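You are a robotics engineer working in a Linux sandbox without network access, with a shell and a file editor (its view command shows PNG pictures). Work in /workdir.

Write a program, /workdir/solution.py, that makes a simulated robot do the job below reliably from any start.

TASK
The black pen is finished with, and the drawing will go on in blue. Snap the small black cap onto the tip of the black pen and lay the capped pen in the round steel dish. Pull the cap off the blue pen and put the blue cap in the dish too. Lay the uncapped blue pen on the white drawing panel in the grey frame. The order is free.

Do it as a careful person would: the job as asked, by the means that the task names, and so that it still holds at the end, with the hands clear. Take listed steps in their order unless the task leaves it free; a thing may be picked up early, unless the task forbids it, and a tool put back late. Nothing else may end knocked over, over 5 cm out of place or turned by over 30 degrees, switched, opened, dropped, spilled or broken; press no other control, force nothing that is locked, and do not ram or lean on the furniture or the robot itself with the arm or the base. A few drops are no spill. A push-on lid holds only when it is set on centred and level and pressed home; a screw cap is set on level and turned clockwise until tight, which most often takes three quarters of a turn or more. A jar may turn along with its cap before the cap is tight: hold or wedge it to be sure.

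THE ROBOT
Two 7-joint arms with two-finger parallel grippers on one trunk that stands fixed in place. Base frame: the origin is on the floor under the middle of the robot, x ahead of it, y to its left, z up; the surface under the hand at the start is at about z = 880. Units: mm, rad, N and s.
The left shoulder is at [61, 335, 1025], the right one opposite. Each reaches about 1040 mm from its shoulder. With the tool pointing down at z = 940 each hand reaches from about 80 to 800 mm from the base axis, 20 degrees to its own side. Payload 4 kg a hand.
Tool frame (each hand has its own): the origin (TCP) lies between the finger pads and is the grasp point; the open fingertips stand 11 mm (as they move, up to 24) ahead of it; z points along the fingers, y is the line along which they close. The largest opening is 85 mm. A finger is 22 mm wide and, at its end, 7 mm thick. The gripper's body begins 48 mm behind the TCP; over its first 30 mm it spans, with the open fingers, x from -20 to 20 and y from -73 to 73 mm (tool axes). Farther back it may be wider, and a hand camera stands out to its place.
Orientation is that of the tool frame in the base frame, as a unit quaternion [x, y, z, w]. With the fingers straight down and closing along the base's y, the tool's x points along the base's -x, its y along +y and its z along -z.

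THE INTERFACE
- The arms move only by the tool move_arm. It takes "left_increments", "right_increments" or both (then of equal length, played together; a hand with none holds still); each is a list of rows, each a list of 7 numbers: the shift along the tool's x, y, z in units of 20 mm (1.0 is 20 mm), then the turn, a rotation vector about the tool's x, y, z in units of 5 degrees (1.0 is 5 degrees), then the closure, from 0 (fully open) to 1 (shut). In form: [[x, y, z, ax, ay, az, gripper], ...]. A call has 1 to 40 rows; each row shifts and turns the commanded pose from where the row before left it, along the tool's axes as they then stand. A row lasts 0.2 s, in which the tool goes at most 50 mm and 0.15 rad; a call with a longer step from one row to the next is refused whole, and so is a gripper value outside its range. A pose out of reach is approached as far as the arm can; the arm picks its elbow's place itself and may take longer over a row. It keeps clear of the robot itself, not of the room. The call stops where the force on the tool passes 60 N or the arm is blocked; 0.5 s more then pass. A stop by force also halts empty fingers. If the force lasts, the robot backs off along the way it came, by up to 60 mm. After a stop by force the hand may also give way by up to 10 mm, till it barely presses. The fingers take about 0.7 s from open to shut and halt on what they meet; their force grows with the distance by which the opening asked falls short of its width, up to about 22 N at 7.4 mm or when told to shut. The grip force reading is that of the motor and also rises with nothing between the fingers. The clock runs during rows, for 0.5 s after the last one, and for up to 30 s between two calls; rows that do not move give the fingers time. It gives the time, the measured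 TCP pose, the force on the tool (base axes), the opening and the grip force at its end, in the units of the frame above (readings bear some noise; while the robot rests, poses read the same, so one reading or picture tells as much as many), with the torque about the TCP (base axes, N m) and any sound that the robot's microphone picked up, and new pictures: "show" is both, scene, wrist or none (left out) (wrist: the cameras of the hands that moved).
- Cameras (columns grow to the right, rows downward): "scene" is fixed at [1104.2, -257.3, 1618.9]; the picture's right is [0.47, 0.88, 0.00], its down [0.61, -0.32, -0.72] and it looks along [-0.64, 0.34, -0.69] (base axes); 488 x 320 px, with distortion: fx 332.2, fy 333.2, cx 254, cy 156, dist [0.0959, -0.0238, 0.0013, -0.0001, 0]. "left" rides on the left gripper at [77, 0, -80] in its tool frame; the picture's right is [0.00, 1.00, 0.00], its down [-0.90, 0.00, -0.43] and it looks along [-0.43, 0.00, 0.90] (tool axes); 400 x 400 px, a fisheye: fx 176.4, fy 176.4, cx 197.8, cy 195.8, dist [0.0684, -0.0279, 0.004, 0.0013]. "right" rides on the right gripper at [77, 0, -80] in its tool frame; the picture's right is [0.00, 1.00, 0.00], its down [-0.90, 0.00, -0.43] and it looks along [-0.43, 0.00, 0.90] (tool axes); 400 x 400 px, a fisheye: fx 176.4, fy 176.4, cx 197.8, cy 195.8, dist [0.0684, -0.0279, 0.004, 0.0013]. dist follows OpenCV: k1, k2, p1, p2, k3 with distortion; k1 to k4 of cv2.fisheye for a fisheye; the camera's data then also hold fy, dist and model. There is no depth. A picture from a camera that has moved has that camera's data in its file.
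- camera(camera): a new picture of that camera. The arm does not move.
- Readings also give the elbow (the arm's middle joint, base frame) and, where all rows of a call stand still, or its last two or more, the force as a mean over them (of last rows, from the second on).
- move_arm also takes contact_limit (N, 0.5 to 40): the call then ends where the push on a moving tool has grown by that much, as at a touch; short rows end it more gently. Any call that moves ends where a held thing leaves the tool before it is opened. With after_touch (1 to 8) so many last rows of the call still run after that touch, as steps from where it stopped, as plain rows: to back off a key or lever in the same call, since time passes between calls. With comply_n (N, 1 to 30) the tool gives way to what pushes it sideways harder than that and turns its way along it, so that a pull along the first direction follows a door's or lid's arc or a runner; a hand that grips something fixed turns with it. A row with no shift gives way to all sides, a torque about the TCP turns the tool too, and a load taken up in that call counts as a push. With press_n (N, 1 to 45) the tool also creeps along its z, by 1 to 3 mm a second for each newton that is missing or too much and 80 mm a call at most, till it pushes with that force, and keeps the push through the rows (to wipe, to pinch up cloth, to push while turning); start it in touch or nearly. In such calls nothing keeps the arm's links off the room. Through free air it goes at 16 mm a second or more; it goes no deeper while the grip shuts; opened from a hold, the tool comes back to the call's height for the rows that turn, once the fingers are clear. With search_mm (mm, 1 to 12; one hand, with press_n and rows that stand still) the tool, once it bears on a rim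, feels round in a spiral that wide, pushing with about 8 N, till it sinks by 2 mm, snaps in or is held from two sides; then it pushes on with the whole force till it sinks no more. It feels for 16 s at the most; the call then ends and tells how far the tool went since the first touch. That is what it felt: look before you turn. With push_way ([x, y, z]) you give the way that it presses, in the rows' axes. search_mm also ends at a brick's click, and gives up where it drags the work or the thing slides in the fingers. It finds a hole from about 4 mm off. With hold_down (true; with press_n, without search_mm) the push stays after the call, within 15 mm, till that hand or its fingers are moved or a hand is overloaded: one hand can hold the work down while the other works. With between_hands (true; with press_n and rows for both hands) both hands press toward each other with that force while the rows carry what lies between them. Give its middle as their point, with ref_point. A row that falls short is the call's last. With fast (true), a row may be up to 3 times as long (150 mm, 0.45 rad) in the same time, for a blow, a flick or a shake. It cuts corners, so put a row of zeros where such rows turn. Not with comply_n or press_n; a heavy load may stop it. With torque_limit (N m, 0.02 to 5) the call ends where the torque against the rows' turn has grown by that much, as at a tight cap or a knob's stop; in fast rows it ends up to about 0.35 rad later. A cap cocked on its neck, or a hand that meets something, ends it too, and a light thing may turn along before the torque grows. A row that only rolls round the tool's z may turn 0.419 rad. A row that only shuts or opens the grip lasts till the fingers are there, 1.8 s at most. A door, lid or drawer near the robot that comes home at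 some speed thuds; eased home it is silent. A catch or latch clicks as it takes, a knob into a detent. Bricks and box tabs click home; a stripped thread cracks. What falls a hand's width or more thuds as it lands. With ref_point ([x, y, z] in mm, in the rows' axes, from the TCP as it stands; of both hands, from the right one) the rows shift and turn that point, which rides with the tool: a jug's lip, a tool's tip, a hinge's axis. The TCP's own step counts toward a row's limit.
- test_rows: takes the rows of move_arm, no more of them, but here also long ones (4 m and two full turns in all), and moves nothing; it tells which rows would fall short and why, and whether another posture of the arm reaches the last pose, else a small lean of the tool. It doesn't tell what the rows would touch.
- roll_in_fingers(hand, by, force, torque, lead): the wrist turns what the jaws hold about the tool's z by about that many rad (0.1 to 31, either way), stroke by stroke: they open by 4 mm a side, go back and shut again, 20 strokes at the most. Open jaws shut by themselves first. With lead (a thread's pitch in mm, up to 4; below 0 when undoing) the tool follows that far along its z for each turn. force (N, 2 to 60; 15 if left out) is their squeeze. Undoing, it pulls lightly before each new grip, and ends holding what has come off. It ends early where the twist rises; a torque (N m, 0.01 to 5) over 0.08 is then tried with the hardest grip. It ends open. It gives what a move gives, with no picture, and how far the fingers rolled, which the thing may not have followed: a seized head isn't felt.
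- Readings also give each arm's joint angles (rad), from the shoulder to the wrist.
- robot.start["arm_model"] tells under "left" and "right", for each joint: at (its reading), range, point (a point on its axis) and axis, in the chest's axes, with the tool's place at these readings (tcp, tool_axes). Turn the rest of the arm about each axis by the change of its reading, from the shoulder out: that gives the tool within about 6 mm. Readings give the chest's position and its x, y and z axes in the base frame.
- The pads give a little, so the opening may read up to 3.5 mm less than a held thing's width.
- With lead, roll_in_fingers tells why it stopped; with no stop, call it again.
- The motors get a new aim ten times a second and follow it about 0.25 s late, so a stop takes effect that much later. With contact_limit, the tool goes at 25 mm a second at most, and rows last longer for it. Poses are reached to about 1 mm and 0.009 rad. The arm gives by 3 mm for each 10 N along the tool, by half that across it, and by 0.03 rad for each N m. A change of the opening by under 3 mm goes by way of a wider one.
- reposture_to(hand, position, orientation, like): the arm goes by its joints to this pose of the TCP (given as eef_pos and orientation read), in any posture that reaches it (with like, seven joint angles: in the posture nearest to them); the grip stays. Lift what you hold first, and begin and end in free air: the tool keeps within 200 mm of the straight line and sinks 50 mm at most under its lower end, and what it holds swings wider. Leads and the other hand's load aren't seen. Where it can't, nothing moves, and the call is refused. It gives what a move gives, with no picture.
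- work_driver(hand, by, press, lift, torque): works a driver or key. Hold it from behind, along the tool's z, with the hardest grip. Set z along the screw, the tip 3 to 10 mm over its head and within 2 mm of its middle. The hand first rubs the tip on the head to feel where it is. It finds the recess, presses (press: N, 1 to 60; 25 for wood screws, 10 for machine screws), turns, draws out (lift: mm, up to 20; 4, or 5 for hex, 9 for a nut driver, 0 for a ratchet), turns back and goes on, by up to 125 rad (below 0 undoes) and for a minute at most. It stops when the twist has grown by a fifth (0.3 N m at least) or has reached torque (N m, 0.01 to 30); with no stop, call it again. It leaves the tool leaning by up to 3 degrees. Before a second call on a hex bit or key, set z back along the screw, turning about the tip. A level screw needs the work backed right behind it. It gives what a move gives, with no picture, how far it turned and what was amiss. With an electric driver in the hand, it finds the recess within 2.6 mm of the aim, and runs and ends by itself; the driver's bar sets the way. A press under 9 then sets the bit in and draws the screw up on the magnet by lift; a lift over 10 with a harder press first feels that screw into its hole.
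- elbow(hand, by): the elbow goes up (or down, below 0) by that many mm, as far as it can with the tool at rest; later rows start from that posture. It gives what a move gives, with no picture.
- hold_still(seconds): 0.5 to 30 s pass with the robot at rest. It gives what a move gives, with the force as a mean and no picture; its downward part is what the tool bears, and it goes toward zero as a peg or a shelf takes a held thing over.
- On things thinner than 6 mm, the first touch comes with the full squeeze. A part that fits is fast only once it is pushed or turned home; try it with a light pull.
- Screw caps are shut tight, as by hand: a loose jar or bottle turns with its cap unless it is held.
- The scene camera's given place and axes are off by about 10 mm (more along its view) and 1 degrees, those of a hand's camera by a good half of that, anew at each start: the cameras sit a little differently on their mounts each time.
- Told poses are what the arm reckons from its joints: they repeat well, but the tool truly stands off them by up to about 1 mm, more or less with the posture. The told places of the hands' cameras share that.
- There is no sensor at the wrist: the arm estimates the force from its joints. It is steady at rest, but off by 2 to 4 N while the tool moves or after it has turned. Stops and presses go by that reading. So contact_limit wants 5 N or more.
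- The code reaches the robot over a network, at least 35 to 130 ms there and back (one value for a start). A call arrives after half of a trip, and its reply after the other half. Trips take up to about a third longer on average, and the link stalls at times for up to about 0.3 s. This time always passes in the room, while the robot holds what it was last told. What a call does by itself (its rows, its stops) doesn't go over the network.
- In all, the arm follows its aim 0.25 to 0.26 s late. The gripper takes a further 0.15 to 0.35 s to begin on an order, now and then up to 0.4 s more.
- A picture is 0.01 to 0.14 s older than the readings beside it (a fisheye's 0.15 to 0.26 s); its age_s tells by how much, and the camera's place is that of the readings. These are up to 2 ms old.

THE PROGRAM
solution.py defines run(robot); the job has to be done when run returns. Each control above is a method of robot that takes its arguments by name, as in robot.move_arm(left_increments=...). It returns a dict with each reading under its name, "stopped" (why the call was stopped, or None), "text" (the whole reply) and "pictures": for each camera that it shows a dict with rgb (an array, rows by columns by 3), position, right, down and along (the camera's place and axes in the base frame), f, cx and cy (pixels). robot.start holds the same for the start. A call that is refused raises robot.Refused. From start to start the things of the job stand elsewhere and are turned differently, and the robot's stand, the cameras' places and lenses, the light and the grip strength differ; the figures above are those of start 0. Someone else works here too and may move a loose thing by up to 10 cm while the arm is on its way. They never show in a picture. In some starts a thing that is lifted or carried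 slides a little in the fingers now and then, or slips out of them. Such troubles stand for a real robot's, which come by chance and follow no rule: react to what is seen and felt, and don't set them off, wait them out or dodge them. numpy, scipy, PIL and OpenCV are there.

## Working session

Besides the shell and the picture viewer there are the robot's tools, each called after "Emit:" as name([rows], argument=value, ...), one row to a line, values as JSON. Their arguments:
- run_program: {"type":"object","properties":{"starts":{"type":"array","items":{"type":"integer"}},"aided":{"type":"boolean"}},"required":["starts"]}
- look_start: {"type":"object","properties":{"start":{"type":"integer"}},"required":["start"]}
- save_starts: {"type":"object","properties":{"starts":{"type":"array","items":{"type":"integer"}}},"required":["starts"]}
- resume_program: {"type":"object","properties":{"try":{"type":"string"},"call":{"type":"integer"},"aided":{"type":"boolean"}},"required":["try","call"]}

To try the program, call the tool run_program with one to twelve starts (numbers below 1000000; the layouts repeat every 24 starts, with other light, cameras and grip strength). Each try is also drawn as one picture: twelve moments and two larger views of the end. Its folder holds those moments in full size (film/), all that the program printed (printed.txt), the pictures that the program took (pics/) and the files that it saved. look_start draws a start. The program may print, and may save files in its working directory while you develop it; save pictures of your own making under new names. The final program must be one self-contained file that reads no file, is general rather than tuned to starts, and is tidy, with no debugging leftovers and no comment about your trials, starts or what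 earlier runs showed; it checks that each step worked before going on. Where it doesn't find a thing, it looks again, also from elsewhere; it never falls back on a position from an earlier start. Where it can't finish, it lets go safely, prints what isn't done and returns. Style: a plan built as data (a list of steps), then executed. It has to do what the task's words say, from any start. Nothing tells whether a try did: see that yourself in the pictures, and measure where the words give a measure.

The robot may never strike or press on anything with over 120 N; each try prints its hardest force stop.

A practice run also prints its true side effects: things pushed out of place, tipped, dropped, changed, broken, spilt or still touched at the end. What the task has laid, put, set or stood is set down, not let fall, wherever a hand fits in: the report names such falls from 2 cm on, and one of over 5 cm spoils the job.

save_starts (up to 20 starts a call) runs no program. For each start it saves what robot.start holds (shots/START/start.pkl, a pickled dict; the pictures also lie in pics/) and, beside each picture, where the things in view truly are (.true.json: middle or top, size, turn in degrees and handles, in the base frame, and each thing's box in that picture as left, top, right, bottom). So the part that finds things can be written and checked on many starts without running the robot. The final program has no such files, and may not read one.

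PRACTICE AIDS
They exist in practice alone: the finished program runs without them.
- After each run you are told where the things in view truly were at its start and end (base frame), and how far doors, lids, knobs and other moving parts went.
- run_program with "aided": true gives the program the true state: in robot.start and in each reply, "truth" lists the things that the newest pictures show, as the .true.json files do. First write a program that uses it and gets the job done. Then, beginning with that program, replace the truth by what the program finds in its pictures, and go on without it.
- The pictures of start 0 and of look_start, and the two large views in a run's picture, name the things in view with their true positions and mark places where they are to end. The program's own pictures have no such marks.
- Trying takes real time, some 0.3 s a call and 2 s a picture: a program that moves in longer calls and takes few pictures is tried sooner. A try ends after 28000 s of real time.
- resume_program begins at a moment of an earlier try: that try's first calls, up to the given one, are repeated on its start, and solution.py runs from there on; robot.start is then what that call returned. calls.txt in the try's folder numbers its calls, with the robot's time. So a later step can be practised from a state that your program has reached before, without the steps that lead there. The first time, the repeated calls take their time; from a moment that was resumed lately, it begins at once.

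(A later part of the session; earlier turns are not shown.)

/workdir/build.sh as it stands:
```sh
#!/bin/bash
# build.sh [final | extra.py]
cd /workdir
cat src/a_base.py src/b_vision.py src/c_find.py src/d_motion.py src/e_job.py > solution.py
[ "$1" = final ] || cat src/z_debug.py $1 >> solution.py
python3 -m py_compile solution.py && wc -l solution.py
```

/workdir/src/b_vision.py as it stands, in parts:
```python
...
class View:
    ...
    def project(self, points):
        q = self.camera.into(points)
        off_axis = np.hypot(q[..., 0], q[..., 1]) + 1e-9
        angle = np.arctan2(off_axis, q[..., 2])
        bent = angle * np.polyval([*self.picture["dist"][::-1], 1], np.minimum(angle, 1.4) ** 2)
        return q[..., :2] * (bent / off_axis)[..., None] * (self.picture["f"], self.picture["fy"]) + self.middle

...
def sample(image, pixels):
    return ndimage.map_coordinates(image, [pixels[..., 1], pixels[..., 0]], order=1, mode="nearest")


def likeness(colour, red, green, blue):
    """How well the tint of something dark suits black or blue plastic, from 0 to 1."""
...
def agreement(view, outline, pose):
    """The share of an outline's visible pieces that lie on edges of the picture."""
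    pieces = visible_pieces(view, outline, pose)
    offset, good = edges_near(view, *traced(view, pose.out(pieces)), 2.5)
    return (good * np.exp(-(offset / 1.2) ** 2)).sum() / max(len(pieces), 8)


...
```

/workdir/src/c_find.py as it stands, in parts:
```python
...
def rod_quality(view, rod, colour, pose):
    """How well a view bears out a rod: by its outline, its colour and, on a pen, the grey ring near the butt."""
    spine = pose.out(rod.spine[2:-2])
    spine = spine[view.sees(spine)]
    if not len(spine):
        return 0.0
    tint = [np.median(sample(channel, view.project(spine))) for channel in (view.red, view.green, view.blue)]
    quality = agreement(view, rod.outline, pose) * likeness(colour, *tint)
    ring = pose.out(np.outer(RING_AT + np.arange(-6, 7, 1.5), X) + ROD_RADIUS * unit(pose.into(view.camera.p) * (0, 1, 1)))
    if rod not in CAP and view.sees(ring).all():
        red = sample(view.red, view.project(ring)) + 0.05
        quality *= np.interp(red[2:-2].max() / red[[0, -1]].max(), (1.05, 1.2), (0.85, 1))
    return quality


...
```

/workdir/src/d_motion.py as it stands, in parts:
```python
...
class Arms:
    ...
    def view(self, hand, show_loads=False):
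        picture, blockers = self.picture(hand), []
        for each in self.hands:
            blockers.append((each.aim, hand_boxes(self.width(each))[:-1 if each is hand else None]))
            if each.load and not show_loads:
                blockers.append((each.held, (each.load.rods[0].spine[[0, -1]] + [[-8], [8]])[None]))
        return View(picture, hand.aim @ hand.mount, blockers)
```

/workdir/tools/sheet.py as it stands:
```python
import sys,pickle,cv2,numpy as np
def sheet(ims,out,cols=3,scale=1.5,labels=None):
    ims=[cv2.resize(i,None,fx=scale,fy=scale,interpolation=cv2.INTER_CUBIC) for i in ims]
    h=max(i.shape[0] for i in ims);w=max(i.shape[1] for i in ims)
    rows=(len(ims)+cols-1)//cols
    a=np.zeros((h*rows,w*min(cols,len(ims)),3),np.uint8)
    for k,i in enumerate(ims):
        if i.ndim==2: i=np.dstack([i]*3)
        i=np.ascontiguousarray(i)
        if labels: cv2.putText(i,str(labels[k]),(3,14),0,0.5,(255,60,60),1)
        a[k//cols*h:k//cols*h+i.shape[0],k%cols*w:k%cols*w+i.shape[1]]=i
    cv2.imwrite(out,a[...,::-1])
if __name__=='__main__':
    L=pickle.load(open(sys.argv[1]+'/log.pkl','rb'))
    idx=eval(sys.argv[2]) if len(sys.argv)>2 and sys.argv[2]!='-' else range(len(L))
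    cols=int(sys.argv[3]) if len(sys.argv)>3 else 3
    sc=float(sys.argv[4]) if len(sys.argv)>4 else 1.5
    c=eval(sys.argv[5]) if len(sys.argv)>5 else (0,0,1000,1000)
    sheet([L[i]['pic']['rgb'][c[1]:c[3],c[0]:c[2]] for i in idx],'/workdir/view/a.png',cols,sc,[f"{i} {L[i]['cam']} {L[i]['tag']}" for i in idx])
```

```bash
cd /workdir && sed -n 1,330p src/e_job.py
```

```text
# ---------------------------------------------------------------------------- the job

CARRY_HEIGHT, MEETING_HEIGHT = BENCH + 42, BENCH + 54
RIGHT_SHOULDER = vec(61, -335, 1025)

# Poses of a rod in the tool frame: across upright fingers, across slanting ones, and a cap taken standing.
UPRIGHT = Pose(vec(0, 0, 19.3))
SLANTED = Pose(vec(-7.1, 0, 20.9), turn(-35 * Y))
ENDWISE = Pose(vec(0, 0, 24), turn(-70 * Y))

LOOKOUTS = [(name, Pose(vec(x, y, BENCH + height), down(heading, pitch))) for name, x, y, height, heading, pitch in [
    ("left", 400, 270, 210, 0, 8),
    ("right", 400, -110, 210, 0, 5),
    ("right", 600, -60, 150, 25, 35),
    ("left", 380, 430, 210, 0, 10),
    ("left", 400, 80, 190, 0, 10),
    ("right", 400, -380, 190, 0, 10),
    ("right", 600, -280, 170, 0, 25),
    ("right", 300, -110, 170, 0, 0),
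    ("left", 300, 200, 170, 0, 0),
    ("right", 680, 40, 170, 30, 30)]]


class Job(Arms):
    def __init__(self, robot):
        self.black_pen, self.black_cap = Thing("black pen", "black", BARE_PEN), Thing("black cap", "black", CAP)
        self.blue_pen, self.blue_cap = Thing("blue pen", "blue", CAPPED_PEN), Thing("blue cap", "blue", CAP)
        self.dish, self.panel = Thing("dish", finder=find_dish), Thing("drawing panel", finder=find_panel)
        super().__init__(robot, [self.black_pen, self.black_cap, self.blue_pen, self.blue_cap, self.dish])
        self.work_places = None
        self.inspected = False

    # ------------------------------------------------------------------------ looking

    def calibrate(self, hand):
        pictures = [self.robot.start["pictures"][hand.name]]
        for lookout in (pose for name, pose in LOOKOUTS if name == hand.name):
            self.travel(hand, lookout)
            pictures.append(self.picture(hand))
            mount = calibrated_mount(pictures)
            if max(agreement(View(each, mount), gripper_outline, Pose(CAMERA_MOUNT.p)) for each in pictures) > 0.7:
                hand.mount = mount
                return
        raise Setback("the fingers could not be made out")

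    def spot(self, thing, view, centre, half):
        """Search a view for a thing within half of a point, note its pose, and tell whether it was found."""
        if thing.finder:
            sighting, needed = thing.finder(view, centre, half), 0.55
        else:
            others = [each.body() for each in self.obstacles if each.rods and each.pose and each is not thing]

            def ruled_out(place):
                return any(length((points - place)[:, :2]).min() < 9 for points in others + thing.false_leads)

            areas = [(vec(*centre[:2], BENCH), half)]
            if self.dish.pose and length((self.dish.pose.p - centre)[:2]) < half + DISH_RADIUS:
                areas.append((self.dish.pose.p + (0 if thing.rods is CAP else 17) * Z, 50))
            sighting = best_of(find_rod(view, thing.rods, thing.colour, *area, ruled_out) for area in areas)
            needed = 0.68
        thing.pose = sighting.pose if sighting.quality > needed else None
        if thing.pose:
            thing.last_place = thing.pose.p
        return bool(thing.pose)

    def sweep(self, things, lookouts):
        """Look from one place after another until all the things are found."""
        for name, lookout in lookouts:
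            hand, missing = getattr(self, name), [thing for thing in things if not thing.pose]
            if missing and self.reaches(hand, lookout):
                self.travel(hand, lookout)
                view = self.view(hand)
                for thing in missing:
                    self.spot(thing, view, view.camera.p, 1.1 * (view.camera.p[2] - BENCH))

    def survey(self):
        loose = [self.black_pen, self.blue_pen, self.black_cap]
        self.sweep(loose, LOOKOUTS[1:])
        self.sweep([self.dish], LOOKOUTS)
        self.sweep([self.panel], LOOKOUTS[2:])
        distances = [thing.pose.p[0] for thing in loose if thing.pose]
        if not distances:
            raise Setback("no pen is in sight")
        ahead = np.clip(np.mean(distances) - 55, 380, 480)
        self.work_places = [vec(ahead, y, 0) for y in (-90, -130, -50, -170, -210)]

    def find(self, hand, thing):
        """Make sure that a thing's place is known: look where it last was, then from ever farther lookouts."""
        if thing.pose:
            return
        lookouts = LOOKOUTS
        if thing.last_place is not None:
            above = Pose(vec(*thing.last_place[:2], BENCH + 150) - 50 * X, down(0, 10))
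            lookouts = [(hand.name, above)] + sorted(LOOKOUTS, key=lambda lookout: (
                bool(getattr(self, lookout[0]).load), length(lookout[1].p - above.p)))
        self.sweep([thing], lookouts)
        if not thing.pose:
            thing.false_leads = []
            raise Setback(f"the {thing.name} is not in sight")

    def home_in(self, hand, thing, vantage):
        """Look at a thing from close by until it is seen where it was expected. Returns that view."""
        for _ in range(6):
            self.find(hand, thing)
            self.travel(hand, vantage())
            expected, view = thing.pose, self.view(hand)
            if not self.spot(thing, view, expected.p, 120):
                thing.false_leads.append(expected.p[None])
            elif length(thing.pose.p - expected.p) < 15 and abs(thing.pose.axis @ expected.axis) > 0.9:
                return view
        raise Setback(f"the {thing.name} was not seen twice in one place")

    def measure_load(self, hand, watcher):
        """Find, with the watcher's camera, how a rod sits in the fingers. One that is not made out is set down."""
        thing, views = hand.load, [self.view(watcher, show_loads=True)]
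        snug = fit_rod(views, thing.rods, thing.colour, hand.held, (12, 1.2, 3, 0.1, 3, 1))
        loose = fit_rod(views, thing.rods, thing.colour, hand.held, (25, 1.2, 10, 0.1, 30, 1))
        sighting = loose if loose.quality > snug.quality + 0.05 else snug
        if sighting.quality < 0.5:
            self.set_down(hand)
            raise Setback(f"the {thing.name} was not made out in the fingers")
        grasp = hand.aim.inverse() @ sighting.pose
        hand.grasp = Pose(grasp.p * (1, 0, 1), turn(-heading_of(grasp.axis[::2]) * Y))

    def is_in_place(self, thing):
        if thing is self.blue_pen:
            return bool(thing.rods is BARE_PEN and self.panel.pose
                        and (abs(self.panel.pose.into(thing.body())[:, :2]) < PANEL_HALF).all())
        if thing is self.black_cap or thing.rods is BARE_PEN or not self.dish.pose:
            return False
        leeway = FLOOR_RADIUS if thing.rods is CAP else FLOOR_RADIUS / 2
        return length((thing.pose.p - self.dish.pose.p)[:2]) < leeway and thing.pose.p[2] < DISH_RIM + 2

    def confirm(self, hand, thing):
        """See whether a thing that was laid down rests in its place."""
        view, expected = self.view(hand), thing.pose
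        sighting = fit_rod([view], thing.rods, thing.colour, expected, (14, 14, 3, 0.1, 3, 10))
        if sighting.quality > 0.6:
            thing.pose = sighting.pose
        else:
            self.spot(thing, view, expected.p, 120)
        thing.in_place = bool(thing.pose) and self.is_in_place(thing)
        if not thing.in_place:
            raise Setback(f"the {thing.name} is not seen in its place")

    # ------------------------------------------------------------------------ picking up

    def choose_grasp(self, hand, thing):
        """The rod's frame as it will be held, the grasp and the opening: the first with room and in reach."""
        place, axis = thing.pose.p, thing.pose.axis
        if abs(axis[2]) > 0.9:
            ways = [(Pose(place, down(-hand.side * heading, -90)), ENDWISE) for heading in (90, 60, 120, 30, 0)]
        else:
            tilt = np.degrees(np.arcsin(axis[2]))
            frame = Pose(place, down(heading_of(axis), tilt if abs(tilt) > 3 else 0))
            ways = [(frame, grasp @ Pose(offset * X))
                    for grasp in ((SLANTED, UPRIGHT) if hand is self.right else (UPRIGHT,))
                    for offset in ((4,) if thing.rods is CAP else (0, 15, -12, 30, 45))]
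        options = [(frame, grasp, opening) for frame, grasp in ways for opening in (28, 19)]
        options.sort(key=lambda way: -min(4, self.clearance(way[0] @ way[1].inverse(), way[2], ignore=thing)))
        for frame, grasp, opening in options:
            if self.reaches(hand, frame @ grasp.inverse()):
                return frame, grasp, opening
        thing.false_leads.append(place[None])
        thing.pose = None
        raise Setback(f"what looks like the {thing.name} is out of reach")

    def turn_to_mouth(self, hand, cap):
        """Look at both ends of a lying cap, and turn its noted pose so that x points to the open one."""
        heading = wrapped(2 * heading_of(cap.pose.axis) + 180) / 2
        brightness = []
        for sign in (1, -1):
            eye = cap.pose.p + 115 * sign * cap.pose.axis + 125 * Z
            self.travel(hand, Pose(eye, down(heading)) @ Pose(40 * X - hand.mount.p))
            view = self.view(hand)
            seen = fit_rod([view], CAP, cap.colour, cap.pose, (5, 5, 0.5, 0.1, 0.1, 3)).pose
            brightness.append(end_brightness(view, seen, sign))
        if brightness[0] > brightness[1]:
            cap.pose = cap.pose @ Pose(np.zeros(3), turn(180 * Z))

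    def pick_up(self, hand, thing):
        def hover(height):
            frame, grasp, _ = self.choose_grasp(hand, thing)
            return (frame @ grasp.inverse()).moved(height * Z)

        self.set_down(hand)
        self.open_to(hand, 28)
        views = [self.home_in(hand, thing, partial(hover, 55))]
        if self.is_in_place(thing):
            thing.in_place = True
            return
        lying = abs(thing.pose.axis[2]) < 0.9
        if lying and thing is self.black_cap:
            self.turn_to_mouth(hand, thing)
        self.travel(hand, hover(24))
        views.append(self.view(hand))
        slack = (8, 8, 6, 0.1, 3, 6) if lying else (1, 8, 8, 0.1, 0.1, 0.1)
        sighting = fit_rod(views, thing.rods, thing.colour, thing.pose, slack)
        if sighting.quality < 0.6:
            raise Setback(f"the {thing.name} is no longer where it was seen")
        thing.pose = sighting.pose
        frame, grasp, opening = self.choose_grasp(hand, thing)
        tool = frame @ grasp.inverse()
        self.open_to(hand, opening)
        self.move(hand, tool.moved(16 * Z), step=10)
        if abs(frame.axis[2]) < 0.1:
            if self.move(hand, tool.moved(-9 * Z), step=2, touch=6):
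                self.shift(hand, 1.2 * Z)
        else:
            self.move(hand, tool, step=3, touch=6)
        try:
            if hand.aim.p[2] > tool.p[2] + 7:
                raise Setback(f"the fingers met something above the {thing.name}")
            self.shut_on(hand, thing, grasp)
        finally:
            self.shift(hand, 35 * Z, step=10)
        if thing.rods is not CAP:
            self.measure_load(hand, hand)
        if hand is self.right and np.allclose(grasp.R, UPRIGHT.R):
            self.set_down(hand)
            raise Setback(f"the {thing.name} had to be laid down another way round first")

    # ------------------------------------------------------------------------ laying down

    def lay(self, hand, rest, tolerance=10):
        """Lower the load to a resting pose until it touches, let go and rise."""
        tool = hand.holding_at(rest)
        self.travel(hand, tool.moved((tolerance + 6) * Z))
        if not self.move(hand, tool.moved(-14 * Z), step=2, touch=5) or hand.aim.p[2] > tool.p[2] + tolerance:
            self.move(hand, tool.moved(40 * Z), step=10)
            raise Setback(f"the {hand.load.name} did not touch down at the height expected")
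        self.shift(hand, 0.8 * Z)
        hand.unload().pose = hand.held
        self.open_to(hand, 24)
        self.shift(hand, 70 * Z, step=10)

    def set_down(self, hand):
        """Lay whatever a hand holds on a free place of the bench."""
        if hand.load:
            tilt = -25 if hand.grasp.axis[2] > 0.85 else 0
            rests = [Pose(place + vec(ahead, 0, BENCH + ROD_RADIUS), down(-30 * hand.side, tilt))
                     for ahead in (0, -50, 50) for place in self.work_places]
            self.lay(hand, max(rests, key=lambda rest: min(25, self.clearance(
                hand.holding_at(rest), 28, hand.load, hand.grasp))), tolerance=40)

    def over_dish(self, hand, rest):
        """Bring the load over the dish, looking where that now is. Rest gives the load's pose for the dish's."""
        def vantage():
            tool = hand.holding_at(rest(self.dish.pose.p))
            return Pose(vec(*tool.p[:2], DISH_RIM + FINGERTIP + 10), down(heading_of(tool.axis))) @ Pose(-14 * X)

        self.home_in(hand, self.dish, vantage)

    def lay_pen_in_dish(self, hand, pen):
        def rest(middle):
            """The capped pen is longer than the dish is wide: its cap goes on the floor, its butt on the rim."""
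            return Pose(middle + vec(0, 5 - FLOOR_RADIUS, ROD_RADIUS), down(-90, -13)) @ Pose(-pen.rods[0].front[0] * X)

        self.over_dish(hand, rest)
        self.measure_load(hand, hand)
        self.lay(hand, rest(self.dish.pose.p))
        self.confirm(hand, pen)

    def lay_cap_in_dish(self, hand, cap):
        def rest(middle):
            spots = [Pose(middle + 34 * sign * towards(heading) + ROD_RADIUS * Z, down(heading) @ hand.grasp.R)
                     for heading in (0, -45, 45, -90) for sign in (-1, 1)]
            return max(spots, key=lambda spot: min(6, self.clearance(hand.holding_at(spot), 24, cap, hand.grasp)))

        self.over_dish(hand, rest)
        self.lay(hand, rest(self.dish.pose.p), tolerance=14)
        self.confirm(hand, cap)

    def lay_pen_on_panel(self, hand, pen):
        def rest(offset):
            middle = self.panel.pose
            return Pose(middle.out(offset * X) + ROD_RADIUS * Z, down(heading_of(middle.p - RIGHT_SHOULDER)))

        def room(pose):
            spine = pose.out(pen.rods[0].spine)
            to_clutter = length(clutter[:, None] - spine).min(initial=np.inf)
            return min(to_clutter - 30, PANEL_HALF[0] - abs(self.panel.pose.into(spine)[:, 0]).max())

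        view = self.home_in(hand, self.panel, lambda: hand.holding_at(rest(-30) @ Pose(vec(-140, 0, -36))))
        clutter = clutter_on(view, self.panel.pose)
        for pose in sorted(map(rest, range(-70, 71, 10)), key=room, reverse=True):
            if room(pose) > 0 and self.reaches(hand, hand.holding_at(pose).moved(-14 * Z)):
                break
        else:
            raise Setback("no free place on the panel is in reach")
        self.travel(hand, hand.holding_at(pose.moved(30 * Z)))
        self.measure_load(hand, hand)
        self.lay(hand, pose)
        self.confirm(hand, pen)

    # ------------------------------------------------------------------------ working with both hands

    def meeting_place(self, offsets):
        """A place to bring two rods end to end; offsets are the tools' poses about it."""
        places = [place + MEETING_HEIGHT * Z for place in self.work_places]
        return max(places, key=lambda place: sum(min(20, self.clearance(tool.moved(place), 35)) for tool in offsets))

    def looks_capped(self, hand, view):
        capped, bare = (fit_rod([view], rods, hand.load.colour, hand.held, (15, 2, 4, 0.1, 6, 1.5)).quality
                        for rods in (CAPPED_PEN, BARE_PEN))
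        return capped > bare

    def snap_cap_on(self, holder, pusher):
        pen, cap = holder.load, pusher.load
        pen_frame = Pose(SHOULDER_AT * Y, down(-90, 0, 45))
        cap_frame = Pose(-CAP_HALF * Y, down(90, 0, 45))
        seat = self.meeting_place([holder.holding_at(pen_frame), pusher.holding_at(cap_frame)]) + 19 * Y

        def pusher_at(depth):
            return pusher.holding_at(cap_frame.moved(seat + depth * Y))

        self.glide(pusher, pusher_at(-60))
        for depth in (-42, -30, -30, -30):
            self.glide(holder, holder.holding_at(pen_frame.moved(seat)))
            self.move(pusher, pusher_at(depth), step=10)
            self.measure_load(holder, pusher)
            self.measure_load(pusher, holder)
            if depth > -40 and length(pusher.held.into(holder.held.out(NIB_AT * X))[1:]) < 1.5:
                break
        self.move(holder, holder.holding_at(pen_frame.moved(seat)))
        self.move(pusher, pusher_at(-23), step=5)
        if self.move(pusher, pusher_at(-5), step=2, touch=7) and pusher.held.out(CAP_HALF * X)[1] < seat[1] - 12:
            self.move(pusher, pusher_at(-50), step=10)
```

```bash
cd /workdir && sed -n 331,800p src/e_job.py; cat src/z_debug.py; cat tools/dev.py
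```

```text
            self.set_down(pusher)
            raise Setback("the tip did not go into the cap")
        self.sounds = ""
        for depth in range(14, 35, 4):
            self.move(pusher, pusher_at(depth), step=2, give=30)
            if "snap" in self.sounds:
                break
        self.shift(pusher, 3 * Y, step=2, give=30)
        self.move(pusher, pusher_at(2), step=4, give=30)
        if "snap" not in self.sounds or "pop" in self.sounds.split("snap")[-1]:
            self.move(pusher, pusher_at(-50), step=3)
            raise Setback("the cap did not snap on")
        pusher.unload()
        pen.rods = CAPPED_PEN
        self.open_to(pusher, 35)
        self.shift(pusher, -60 * Y)
        if not self.looks_capped(holder, self.view(holder, show_loads=True)):
            pen.rods = BARE_PEN
            raise Setback(f"the {cap.name} is not on the pen")

    def pull_cap_off(self, holder, puller, cap):
        pen = holder.load
        pen_frame = Pose(-pen.rods[0].front[0] * Y, down(90, 0, 45))
        cap_frame, grasp = Pose(-CAP_HALF * Y, down(-90, 0, 45)), Pose(vec(6, 0, 18.5))
        self.set_down(puller)
        end = self.meeting_place([holder.holding_at(pen_frame), cap_frame @ grasp.inverse()])
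        tool = cap_frame.moved(end) @ grasp.inverse()
        self.travel(holder, holder.holding_at(pen_frame.moved(end)))
        self.open_to(puller, 35)
        self.glide(puller, tool.moved(130 * Y))
        self.glide(puller, tool.moved(45 * Y))
        for _ in range(3):
            self.measure_load(holder, puller)
            off = length(holder.held.out(CAP_ON_PEN.p) - cap_frame.p - end)
            self.move(holder, holder.holding_at(pen_frame.moved(end)), step=10)
            if off < 4:
                break
        try:
            self.move(puller, tool, step=8)
            self.shut_on(puller, cap, grasp)
            pen.rods = BARE_PEN
        finally:
            self.move(puller, tool.moved(55 * Y), step=3)
        if self.looks_capped(holder, self.view(puller, show_loads=True)):
            pen.rods = CAPPED_PEN
            puller.unload()
            raise Setback("the cap is still on the pen")

    # ------------------------------------------------------------------------ ending

    def inspect(self):
        """Look once more at all that was laid down."""
        for hand, things in ((self.left, (self.black_pen, self.blue_cap)), (self.right, (self.blue_pen,))):
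            for thing in (thing for thing in things if thing.in_place):
                pitch = 35 * (hand is self.right)
                self.travel(hand, Pose(thing.pose.p + 70 * Z, down(pitch, pitch)) @ Pose(-FINGERTIP * Z))
                self.confirm(hand, thing)
        self.inspected = True

    def withdraw(self, hand):
        self.set_down(hand)
        self.travel(hand, Pose(vec(380, 220 * hand.side, BENCH + 200), down(0)))


# ---------------------------------------------------------------------------- the plan

TRIES = 6


class Step(NamedTuple):
    """Giving up on a step gives up its part of the plan; all parts need the part "start"."""
    part: str
    name: str
    action: Callable
    done: Callable


def make_plan(job):
    left, right = job.hands
    black_pen, black_cap, blue_pen, blue_cap = job.black_pen, job.black_cap, job.blue_pen, job.blue_cap
    return [
        Step("start", "calibrate the left camera", partial(job.calibrate, left), lambda: left.mount),
        Step("start", "calibrate the right camera", partial(job.calibrate, right), lambda: right.mount),
        Step("start", "look over the bench", job.survey, lambda: job.work_places),
        Step("black", "pick up the black pen", partial(job.pick_up, left, black_pen),
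             lambda: left.load is black_pen or black_pen.in_place),
        Step("black", "pick up the black cap", partial(job.pick_up, right, black_cap),
             lambda: right.load is black_cap or black_pen.rods is CAPPED_PEN),
        Step("black", "snap the black cap onto the black pen", partial(job.snap_cap_on, left, right),
             lambda: black_pen.rods is CAPPED_PEN),
        Step("black", "lay the black pen in the dish", partial(job.lay_pen_in_dish, left, black_pen),
             lambda: black_pen.in_place),
        Step("blue", "pick up the blue pen", partial(job.pick_up, right, blue_pen),
             lambda: right.load is blue_pen or blue_pen.in_place),
        Step("blue", "pull the cap off the blue pen", partial(job.pull_cap_off, right, left, blue_cap),
             lambda: blue_pen.rods is BARE_PEN),
        Step("blue", "lay the blue pen on the drawing panel", partial(job.lay_pen_on_panel, right, blue_pen),
             lambda: blue_pen.in_place),
        Step("blue", "pick up the blue cap", partial(job.pick_up, left, blue_cap),
             lambda: left.load is blue_cap or blue_cap.in_place),
        Step("blue", "lay the blue cap in the dish", partial(job.lay_cap_in_dish, left, blue_cap),
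             lambda: blue_cap.in_place),
        Step("end", "check that all lies in its place", job.inspect, lambda: job.inspected)]


def attempt(job, name, action):
    try:
        action()
    except (Setback, job.robot.Refused) as setback:
        print(f"{name}: {setback}")


def clear_hands(job):
    for hand in job.hands:
        attempt(job, f"withdraw the {hand.name} hand", partial(job.withdraw, hand))


def execute(job, plan):
    """Always take the first step still to do, so that a setback leads back to the steps that it undid."""
    tries, given_up = Counter(), set()
    while "start" not in given_up:
        step = next((step for step in plan if step.part not in given_up and not step.done()), None)
        if step is None:
            break
        tries[step.name] += 1
        if tries[step.name] > TRIES:
            given_up.add(step.part)
            clear_hands(job)
        else:
            attempt(job, step.name, step.action)


def run(robot):
    job = Job(robot)
    plan = make_plan(job)
    execute(job, plan)
    clear_hands(job)
    undone = [step.name for step in plan if not step.done()]
    print("Not done: " + "; ".join(undone) if undone else "The job is done.")


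# ===== development wrapper =====
import builtins, pickle, traceback, time as _time, sys as _sys
np.set_printoptions(precision=1, suppress=True, linewidth=200)
_f = open('out.txt', 'w'); _log = open('log.pkl', 'wb'); _st = dict(n=0, step='', truth=None, count=Counter())
def dbg(*a): builtins.print(*a, file=_f, flush=True)
def print(*a): dbg('>>', *a); builtins.print(*[str(x)[:160] for x in a])
def _ps(p): return 'None' if p is None else '%s h%.1f t%.1f' % (p.p, heading_of(p.axis), np.degrees(np.arcsin(np.clip(p.axis[2], -1, 1))))
_attempt = attempt
def attempt(job, name, action):
    _st['step'] = name; dbg('==', name, 't%.0f' % job.reading['time'], 'call', _st.get('calls')); _attempt(job, name, action)
_view = Arms.view
def _v(s, hand, show_loads=False):
    v = _view(s, hand, show_loads); v.n = _st['n']; _st['n'] += 1
    pickle.dump(dict(step=_st['step'], cam=hand.name, pic=v.picture, camera=tuple(v.camera), blockers=[(tuple(a), b) for a, b in v.blockers], truth=_st['truth'],
                     held={h.name: (h.load.name, tuple(h.held)) for h in s.hands if h.load}, tools={h.name: tuple(h.aim) for h in s.hands}), _log); _log.flush()
    tr = [(t['centre'], t['yaw'], t['tilt']) for t in _st['truth'] or [] if t['name'] in ('pen', 'pen cap') and t['size'][0] < 20]
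    dbg(' view', v.n, hand.name, hand.aim.p, 'call', _st.get('calls'), str(tr).replace('.0', '') if tr else '')
    return v
Arms.view = _v
def _wrap(name):
    f = globals()[name]
    def g(*a, **k):
        r = f(*a, **k)
        if _sys._getframe(1).f_back.f_code.co_name != 'find_rod' and _sys._getframe(1).f_code.co_name != 'find_rod':
            dbg('   ', name, *(['%.2f' % r.quality, _ps(r.pose)] if isinstance(r, Sighting) else [r if np.ndim(r) == 0 else len(r)]))
        return r
    globals()[name] = g
for _n in ('find_rod', 'fit_rod', 'find_dish', 'find_panel', 'end_brightness', 'clutter_on'): _wrap(_n)
_ml = Job.measure_load
def _m(s, hand, views):
    g = hand.grasp; _ml(s, hand, views); d = g.inverse() @ hand.grasp
    dbg('    grasp', hand.name, _ps(hand.grasp), 'change', d.p, Rotation.from_matrix(d.R).as_rotvec(degrees=True))
Job.measure_load = _m
_note = Arms.note
def _no(s, r):
    _note(s, r)
    ex = {k: v for k, v in r.items() if not k.startswith(('left_', 'right_', 'chest', 'left joints', 'right joints')) and k not in ('text', 'time', 'pictures', 'truth', 'stopped')}
    if r['stopped'] or ex or _sys._getframe(1).f_code.co_name == 'open_to' or _sys._getframe(1).f_locals.get('give', 0) > 10:
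        dbg('  t%.0f' % r['time'], *[(r[h + '_eef_pos'], r[h + '_force'], r[h + '_gripper_width']) for h in ('left', 'right')], 'TOUCH' if 'as much as' in (r['stopped'] or '') else r['stopped'] or '', {k[:60]: str(v)[:100] for k, v in ex.items() if 'as much as' not in str(v)} or '')
Arms.note = _no
class _Spy:
    def __init__(s, r): s.r = r; s.start = r.start; s.Refused = r.Refused
    def __getattr__(s, k):
        def g(**a):
            out = getattr(s.r, k)(**a); _st['calls'] = _st.get('calls', 0) + 1
            if k == 'camera': _st['truth'] = out.get('truth')
            return out
        return g
_run = run
def run(robot):
    t = _time.process_time()
    try: _run(_Spy(robot))
    except Exception: dbg(traceback.format_exc()); builtins.print(traceback.format_exc()[-700:])
    dbg('cpu %.0f' % (_time.process_time() - t), 'calls', _st['calls'], 'views', _st['n'])
import sys,pickle,glob,time
sys.path.insert(0,'/workdir/tools')
exec(''.join(open(f).read() for f in sorted(glob.glob('/workdir/src/[a-d]_*.py'))))
from sheet import sheet
np.set_printoptions(precision=2,suppress=True,linewidth=200)
OLD=[1,2,3,4,5,6,7,8,9,12,15,21]
_S,_MS=pickle.load(open('/workdir/grip.pkl','rb'))
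def oldmount(s,h):
    return Pose(*pickle.load(open('/workdir/mounts.pkl','rb'))[s,h])
_L={}
def oldlog(s):
    if s not in _L: _L[s]=pickle.load(open(f'/workdir/runs/011_start{s}/log.pkl','rb'))
    return _L[s]
def toolpose(r,h): return Pose(vec(*r[h+'_eef_pos']),Rotation.from_quat(r[h+'_orientation']).as_matrix())
def oldview(s,tag,cam,k=0):
    l=[l for l in oldlog(s) if l['tag']==tag and l['cam']==cam]
    if len(l)<=k: return None
    l=l[k];r=l['read']
    v=View(l['pic'],toolpose(r,cam)@oldmount(s,cam),[(toolpose(r,h),hand_boxes(r[h+'_gripper_width'])[:-1 if h==cam else None]) for h in ('left','right')])
    v.l=l;v.tool={h:toolpose(r,h) for h in ('left','right')}
    return v
def draw(v,items,scale=3,crop=None,gain=None):
    im=np.clip(np.dstack([v.red,v.green,v.blue])*.8,0,1)**(gain or .7)*255
    im=cv2.resize(im.astype(np.uint8),None,fx=scale,fy=scale,interpolation=cv2.INTER_CUBIC);al=[]
    for outline,pose in items:
        pcs=visible_pieces(v,outline,pose);px,n=traced(v,pose.out(pcs));off,good=edges_near(v,px,n,2.5);al.append(v.project(pose.out(outline(pose.into(v.camera.p)))).reshape(-1,2))
        for p,q,o,g in zip(px,n,off,good):
            a=(p+.5)*scale-.5
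            cv2.line(im,tuple(np.round(a).astype(int)),tuple(np.round(a+q*4).astype(int)),(0,255,0) if g and abs(o)<1 else (255,0,0),1)
    if crop:
        al=np.concatenate(al);c=((al.max(0)+al.min(0))/2*scale).astype(int);w,h=(np.array(crop)*scale//2).astype(int)
        im=np.pad(im,((h,h),(w,w),(0,0)))[max(c[1],0):max(c[1],0)+2*h,max(c[0],0):max(c[0],0)+2*w]
    return im
def log(run):
    out=[]
    with open(glob.glob(f'/workdir/runs/{run}/log.pkl')[-1],'rb') as f:
        while True:
            try: l=pickle.load(f)
            except EOFError: return out
            v=View(l['pic'],Pose(*l['camera']),[(Pose(*a),b) for a,b in l['blockers']]);v.l=l;v.step=l['step'];v.cam=l['cam'];v.n=len(out)
            v.held={h:Pose(*p) for h,(n,p) in l['held'].items()};v.tool={h:Pose(*p) for h,p in l['tools'].items()}
            out.append(v)
```

```bash
cd /workdir && python3 - <<'E'
p='src/c_find.py';s=open(p).read()
s=s.replace("""    tint = [np.median(sample(channel, view.project(spine))) for channel in (view.red, view.green, view.blue)]
    quality = agreement(view, rod.outline, pose) * likeness(colour, *tint)
""","""    tints = [sample(channel, view.project(spine)) for channel in (view.red, view.green, view.blue)]
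    quality = agreement(view, rod.outline, pose) * np.median(likeness(colour, *tints))
""")
open(p,'w').write(s)
E
./build.sh
```

```text
1143 solution.py
```

Emit:
run_program(starts=[4,13,0,3,19,21], aided=true)

```text
start 4: the program ran to its end; ended at 231 s after 178 calls; force stops 0; side effects: none; picture: runs/014_start4/film.png
truly, at the start (base frame, mm): pen middle [559.0, 49.0, 885.0], turned -90.0 degrees; steel parts dish middle [471.0, 226.0, 901.0], turned 163.0 degrees; pen middle [558.0, -200.0, 886.0], turned -90.0 degrees; white drawing panel top [798.0, 124.0, 885.0], turned -90.0 degrees; pen cap middle [500.0, -81.0, 893.0], turned -90.0 degrees; pen cap middle [621.0, -201.0, 885.0], turned -90.0 degrees; wavy front clamp lever middle [691.0, 315.0, 894.0], turned to -0.0 degrees (shut 0.0, open 90.0); wavy contour stand middle [719.0, 346.0, 1019.0], turned -135.0 degrees; wavy rear clamp lever middle [741.0, 365.0, 894.0], turned to -0.0 degrees (shut 0.0, open 90.0); pen cap middle [730.0, -423.0, 893.0], turned -70.0 degrees; white drawing panel middle [798.0, 117.0, 884.0], turned -90.0 degrees; drawing frame middle [800.0, 125.0, 883.0], turned -90.0 degrees
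truly, at the end (base frame, mm): pen middle [472.0, 239.0, 915.0], turned 169.0 degrees; steel parts dish middle [472.0, 225.0, 901.0], turned 163.0 degrees; pen middle [801.0, 96.0, 890.0], turned -59.0 degrees; white drawing panel top [798.0, 124.0, 885.0], turned -90.0 degrees; pen cap middle [437.0, 231.0, 899.0], turned -90.0 degrees; pen cap middle [471.0, 179.0, 902.0], turned 180.0 degrees; wavy front clamp lever middle [691.0, 315.0, 894.0], turned to -0.0 degrees (shut 0.0, open 90.0); wavy contour stand middle [719.0, 346.0, 1019.0], turned -135.0 degrees; wavy rear clamp lever middle [741.0, 365.0, 894.0], turned to -0.0 degrees (shut 0.0, open 90.0); pen cap middle [730.0, -423.0, 893.0], turned -70.0 degrees
truly, parts that move: wavy front clamp lever turns from 0 (shut) to 90 (open) degrees: -0 at the start, -0 to -0 on the way, -0 at the end; wavy rear clamp lever turns from 0 (shut) to 90 (open) degrees: -0 at the start, -0 to -0 on the way, -0 at the end; spiral front clamp lever turns from 0 (shut) to 90 (open) degrees: -0 at the start, -0 to -0 on the way, -0 at the end; spiral rear clamp lever turns from 0 (shut) to 90 (open) degrees: -0 at the start, -0 to -0 on the way, -0 at the end
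The job is done.

start 13: the program ran to its end; ended at 231 s after 178 calls; force stops 0; side effects: none; picture: runs/014_start13/film.png
truly, at the start (base frame, mm): pen middle [509.0, 49.0, 885.0], turned -90.0 degrees; steel parts dish middle [487.0, 305.0, 901.0], turned -140.0 degrees; pen middle [508.0, -200.0, 886.0], turned -90.0 degrees; white drawing panel top [748.0, 124.0, 885.0], turned -90.0 degrees; pen cap middle [450.0, -81.0, 893.0], turned -90.0 degrees; wavy front clamp lever middle [641.0, 315.0, 894.0], turned to -0.0 degrees (shut 0.0, open 90.0); wavy contour stand middle [669.0, 346.0, 1019.0], turned -135.0 degrees; pen cap middle [571.0, -201.0, 885.0], turned -90.0 degrees; wavy rear clamp lever middle [691.0, 365.0, 894.0], turned to -0.0 degrees (shut 0.0, open 90.0); spiral front clamp lever middle [741.0, 365.0, 894.0], turned to -0.0 degrees (shut 0.0, open 90.0); spiral contour stand middle [769.0, 396.0, 1029.0], turned -135.0 degrees; drawing frame middle [750.0, 125.0, 883.0], turned -90.0 degrees; white drawing panel middle [748.0, 117.0, 884.0], turned -90.0 degrees; pen middle [759.0, 217.0, 894.0], turned 107.0 degrees
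truly, at the end (base frame, mm): pen middle [488.0, 319.0, 915.0], turned 167.0 degrees; steel parts dish middle [487.0, 304.0, 901.0], turned -141.0 degrees; pen middle [752.0, 86.0, 890.0], turned -56.0 degrees; white drawing panel top [748.0, 124.0, 885.0], turned -90.0 degrees; pen cap middle [487.0, 259.0, 902.0], turned 180.0 degrees; pen cap middle [453.0, 306.0, 899.0], turned -91.0 degrees; wavy front clamp lever middle [641.0, 315.0, 894.0], turned to -0.0 degrees (shut 0.0, open 90.0); wavy contour stand middle [669.0, 346.0, 1019.0], turned -135.0 degrees; wavy rear clamp lever middle [691.0, 365.0, 894.0], turned to -0.0 degrees (shut 0.0, open 90.0); pen cap middle [680.0, -423.0, 893.0], turned -70.0 degrees; white drawing panel middle [748.0, 117.0, 884.0], turned -90.0 degrees; drawing frame middle [750.0, 125.0, 883.0], turned -90.0 degrees; spiral front clamp lever middle [741.0, 365.0, 894.0], turned to -0.0 degrees (shut 0.0, open 90.0); ruler middle [622.0, -528.0, 882.0], turned -88.0 degrees; spiral contour stand middle [769.0, 396.0, 1029.0], turned -135.0 degrees
truly, parts that move: wavy front clamp lever turns from 0 (shut) to 90 (open) degrees: -0 at the start, -0 to -0 on the way, -0 at the end; wavy rear clamp lever turns from 0 (shut) to 90 (open) degrees: -0 at the start, -0 to -0 on the way, -0 at the end; spiral front clamp lever turns from 0 (shut) to 90 (open) degrees: -0 at the start, -0 to -0 on the way, -0 at the end; spiral rear clamp lever turns from 0 (shut) to 90 (open) degrees: -0 at the start, -0 to -0 on the way, -0 at the end
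The job is done.

start 0: the program ran to its end; ended at 223 s after 167 calls; force stops 0; side effects: none; picture: runs/014_start0/film.png
truly, at the start (base frame, mm): pen middle [559.0, 99.0, 885.0], turned -90.0 degrees; steel parts dish middle [477.0, 511.0, 901.0], turned 174.0 degrees; pen middle [558.0, -150.0, 886.0], turned -90.0 degrees; white drawing panel top [798.0, 174.0, 885.0], turned -90.0 degrees; pen cap middle [500.0, -31.0, 893.0], turned -90.0 degrees; pen cap middle [621.0, -151.0, 885.0], turned -90.0 degrees; wavy front clamp lever middle [691.0, 365.0, 894.0], turned to -0.0 degrees (shut 0.0, open 90.0); wavy contour stand middle [719.0, 396.0, 1019.0], turned -135.0 degrees; pen cap middle [730.0, -373.0, 893.0], turned -70.0 degrees; wavy rear clamp lever middle [741.0, 415.0, 894.0], turned to -0.0 degrees (shut 0.0, open 90.0)
truly, at the end (base frame, mm): pen middle [477.0, 525.0, 915.0], turned 168.0 degrees; steel parts dish middle [477.0, 511.0, 901.0], turned 174.0 degrees; pen middle [800.0, 135.0, 890.0], turned -56.0 degrees; white drawing panel top [798.0, 174.0, 885.0], turned -90.0 degrees; pen cap middle [477.0, 464.0, 902.0], turned -180.0 degrees; pen cap middle [442.0, 513.0, 899.0], turned -90.0 degrees; wavy front clamp lever middle [691.0, 365.0, 894.0], turned to -0.0 degrees (shut 0.0, open 90.0); wavy contour stand middle [719.0, 396.0, 1019.0], turned -135.0 degrees; ruler middle [672.0, -478.0, 882.0], turned -88.0 degrees
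truly, parts that move: wavy front clamp lever turns from 0 (shut) to 90 (open) degrees: -0 at the start, -0 to -0 on the way, -0 at the end; wavy rear clamp lever turns from 0 (shut) to 90 (open) degrees: -0 at the start, -0 to -0 on the way, -0 at the end; spiral front clamp lever turns from 0 (shut) to 90 (open) degrees: -0 at the start, -0 to -0 on the way, -0 at the end; spiral rear clamp lever turns from 0 (shut) to 90 (open) degrees: -0 at the start, -0 to -0 on the way, -0 at the end
The job is done.

start 3: the program ran to its end; ended at 222 s after 174 calls; force stops 0; side effects: none; picture: runs/014_start3/film.png
truly, at the start (base frame, mm): pen middle [508.0, -1.0, 885.0], turned -90.0 degrees; steel parts dish middle [476.0, 432.0, 901.0], turned 76.0 degrees; pen middle [508.0, -250.0, 886.0], turned -90.0 degrees; white drawing panel top [748.0, 74.0, 885.0], turned -90.0 degrees; pen cap middle [450.0, -131.0, 893.0], turned -90.0 degrees; pen cap middle [571.0, -251.0, 885.0], turned -90.0 degrees; wavy contour stand middle [669.0, 296.0, 1019.0], turned -135.0 degrees; wavy front clamp lever middle [641.0, 265.0, 894.0], turned to -0.0 degrees (shut 0.0, open 90.0); wavy rear clamp lever middle [691.0, 315.0, 894.0], turned to -0.0 degrees (shut 0.0, open 90.0); spiral contour stand middle [769.0, 346.0, 1029.0], turned -135.0 degrees; white drawing panel middle [748.0, 67.0, 884.0], turned -90.0 degrees; drawing frame middle [750.0, 75.0, 883.0], turned -90.0 degrees; spiral front clamp lever middle [741.0, 315.0, 894.0], turned to -0.0 degrees (shut 0.0, open 90.0)
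truly, at the end (base frame, mm): pen middle [477.0, 447.0, 916.0], turned 168.0 degrees; steel parts dish middle [476.0, 432.0, 901.0], turned 76.0 degrees; pen middle [750.0, 34.0, 890.0], turned -59.0 degrees; white drawing panel top [748.0, 74.0, 885.0], turned -90.0 degrees; pen cap middle [476.0, 386.0, 902.0], turned -180.0 degrees; pen cap middle [441.0, 434.0, 899.0], turned -90.0 degrees; wavy front clamp lever middle [641.0, 265.0, 894.0], turned to -0.0 degrees (shut 0.0, open 90.0); wavy contour stand middle [669.0, 296.0, 1019.0], turned -135.0 degrees; wavy rear clamp lever middle [691.0, 315.0, 894.0], turned to -0.0 degrees (shut 0.0, open 90.0); spiral front clamp lever middle [741.0, 315.0, 894.0], turned to -0.0 degrees (shut 0.0, open 90.0); spiral contour stand middle [769.0, 346.0, 1029.0], turned -135.0 degrees; pen cap middle [680.0, -473.0, 893.0], turned -70.0 degrees; drawing frame middle [750.0, 75.0, 883.0], turned -90.0 degrees; white drawing panel middle [748.0, 67.0, 884.0], turned -90.0 degrees
truly, parts that move: wavy front clamp lever turns from 0 (shut) to 90 (open) degrees: -0 at the start, -0 to -0 on the way, -0 at the end; wavy rear clamp lever turns from 0 (shut) to 90 (open) degrees: -0 at the start, -0 to -0 on the way, -0 at the end; spiral front clamp lever turns from 0 (shut) to 90 (open) degrees: -0 at the start, -0 to -0 on the way, -0 at the end; spiral rear clamp lever turns from 0 (shut) to 90 (open) degrees: -0 at the start, -0 to -0 on the way, -0 at the end
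The job is done.

start 19: the program ran to its end; ended at 226 s after 173 calls; force stops 0; side effects: none; picture: runs/014_start19/film.png
truly, at the start (base frame, mm): pen middle [459.0, 99.0, 885.0], turned -90.0 degrees; steel parts dish middle [347.0, 525.0, 901.0], turned 91.0 degrees; pen middle [458.0, -150.0, 886.0], turned -90.0 degrees; white drawing panel top [698.0, 174.0, 885.0], turned -90.0 degrees; pen cap middle [400.0, -31.0, 893.0], turned -90.0 degrees; pen cap middle [521.0, -151.0, 885.0], turned -90.0 degrees; wavy front clamp lever middle [591.0, 365.0, 894.0], turned to -0.0 degrees (shut 0.0, open 90.0); wavy contour stand middle [619.0, 396.0, 1019.0], turned -135.0 degrees; pen cap middle [630.0, -373.0, 893.0], turned -70.0 degrees; wavy rear clamp lever middle [641.0, 415.0, 894.0], turned to -0.0 degrees (shut 0.0, open 90.0); white drawing panel middle [698.0, 167.0, 884.0], turned -90.0 degrees; drawing frame middle [700.0, 175.0, 883.0], turned -90.0 degrees; spiral contour stand middle [719.0, 446.0, 1029.0], turned -135.0 degrees; spiral front clamp lever middle [691.0, 415.0, 894.0], turned to -0.0 degrees (shut 0.0, open 90.0); pen middle [709.0, 267.0, 894.0], turned 107.0 degrees
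truly, at the end (base frame, mm): pen middle [347.0, 539.0, 915.0], turned 168.0 degrees; steel parts dish middle [347.0, 525.0, 901.0], turned 91.0 degrees; pen middle [701.0, 135.0, 890.0], turned -52.0 degrees; white drawing panel top [698.0, 174.0, 885.0], turned -90.0 degrees; pen cap middle [346.0, 479.0, 902.0], turned 179.0 degrees; wavy front clamp lever middle [591.0, 365.0, 894.0], turned to -0.0 degrees (shut 0.0, open 90.0); wavy contour stand middle [619.0, 396.0, 1019.0], turned -135.0 degrees; pen cap middle [630.0, -373.0, 893.0], turned -70.0 degrees; pen cap middle [313.0, 528.0, 899.0], turned -90.0 degrees; wavy rear clamp lever middle [641.0, 415.0, 894.0], turned to -0.0 degrees (shut 0.0, open 90.0); ruler middle [572.0, -478.0, 882.0], turned -88.0 degrees; white drawing panel middle [698.0, 167.0, 884.0], turned -90.0 degrees; drawing frame middle [700.0, 175.0, 883.0], turned -90.0 degrees; pen middle [709.0, 267.0, 894.0], turned 107.0 degrees; spiral front clamp lever middle [691.0, 415.0, 894.0], turned to -0.0 degrees (shut 0.0, open 90.0); spiral contour stand middle [719.0, 446.0, 1029.0], turned -135.0 degrees
truly, parts that move: wavy front clamp lever turns from 0 (shut) to 90 (open) degrees: -0 at the start, -0 to -0 on the way, -0 at the end; wavy rear clamp lever turns from 0 (shut) to 90 (open) degrees: -0 at the start, -0 to -0 on the way, -0 at the end; spiral front clamp lever turns from 0 (shut) to 90 (open) degrees: -0 at the start, -0 to -0 on the way, -0 at the end; spiral rear clamp lever turns from 0 (shut) to 90 (open) degrees: -0 at the start, -0 to -0 on the way, -0 at the end
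The job is done.

start 21: the program ran to its end; ended at 231 s after 179 calls; force stops 0; side effects: none; picture: runs/014_start21/film.png
truly, at the start (base frame, mm): pen middle [458.0, -1.0, 885.0], turned -90.0 degrees; steel parts dish middle [438.0, 135.0, 901.0], turned 105.0 degrees; pen middle [458.0, -250.0, 886.0], turned -90.0 degrees; white drawing panel top [698.0, 74.0, 885.0], turned -90.0 degrees; pen cap middle [400.0, -131.0, 893.0], turned -90.0 degrees; pen cap middle [521.0, -251.0, 885.0], turned -90.0 degrees; wavy contour stand middle [619.0, 296.0, 1019.0], turned -135.0 degrees; wavy front clamp lever middle [591.0, 265.0, 894.0], turned to -0.0 degrees (shut 0.0, open 90.0); wavy rear clamp lever middle [641.0, 315.0, 894.0], turned to -0.0 degrees (shut 0.0, open 90.0); spiral contour stand middle [719.0, 346.0, 1029.0], turned -135.0 degrees; drawing frame middle [700.0, 75.0, 883.0], turned -90.0 degrees; white drawing panel middle [698.0, 67.0, 884.0], turned -90.0 degrees; spiral front clamp lever middle [691.0, 315.0, 894.0], turned to -0.0 degrees (shut 0.0, open 90.0); pen middle [709.0, 167.0, 894.0], turned 107.0 degrees; pen cap middle [630.0, -473.0, 893.0], turned -70.0 degrees; spiral rear clamp lever middle [741.0, 365.0, 894.0], turned to -0.0 degrees (shut 0.0, open 90.0)
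truly, at the end (base frame, mm): pen middle [438.0, 149.0, 915.0], turned 168.0 degrees; steel parts dish middle [438.0, 135.0, 901.0], turned 106.0 degrees; pen middle [701.0, 46.0, 890.0], turned -57.0 degrees; white drawing panel top [698.0, 74.0, 885.0], turned -90.0 degrees; pen cap middle [404.0, 138.0, 899.0], turned -90.0 degrees; pen cap middle [438.0, 89.0, 902.0], turned -180.0 degrees; wavy front clamp lever middle [591.0, 265.0, 894.0], turned to -0.0 degrees (shut 0.0, open 90.0); wavy contour stand middle [619.0, 296.0, 1019.0], turned -135.0 degrees; wavy rear clamp lever middle [641.0, 315.0, 894.0], turned to -0.0 degrees (shut 0.0, open 90.0); spiral contour stand middle [719.0, 346.0, 1029.0], turned -135.0 degrees; spiral front clamp lever middle [691.0, 315.0, 894.0], turned to -0.0 degrees (shut 0.0, open 90.0); pen cap middle [630.0, -473.0, 893.0], turned -70.0 degrees; drawing frame middle [700.0, 75.0, 883.0], turned -90.0 degrees; white drawing panel middle [698.0, 67.0, 884.0], turned -90.0 degrees; pen middle [709.0, 167.0, 894.0], turned 107.0 degrees; spiral rear clamp lever middle [741.0, 365.0, 894.0], turned to -0.0 degrees (shut 0.0, open 90.0)
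truly, parts that move: wavy front clamp lever turns from 0 (shut) to 90 (open) degrees: -0 at the start, -0 to -0 on the way, -0 at the end; wavy rear clamp lever turns from 0 (shut) to 90 (open) degrees: -0 at the start, -0 to -0 on the way, -0 at the end; spiral front clamp lever turns from 0 (shut) to 90 (open) degrees: -0 at the start, -0 to -0 on the way, -0 at the end; spiral rear clamp lever turns from 0 (shut) to 90 (open) degrees: -0 at the start, -0 to -0 on the way, -0 at the end
The job is done.
```

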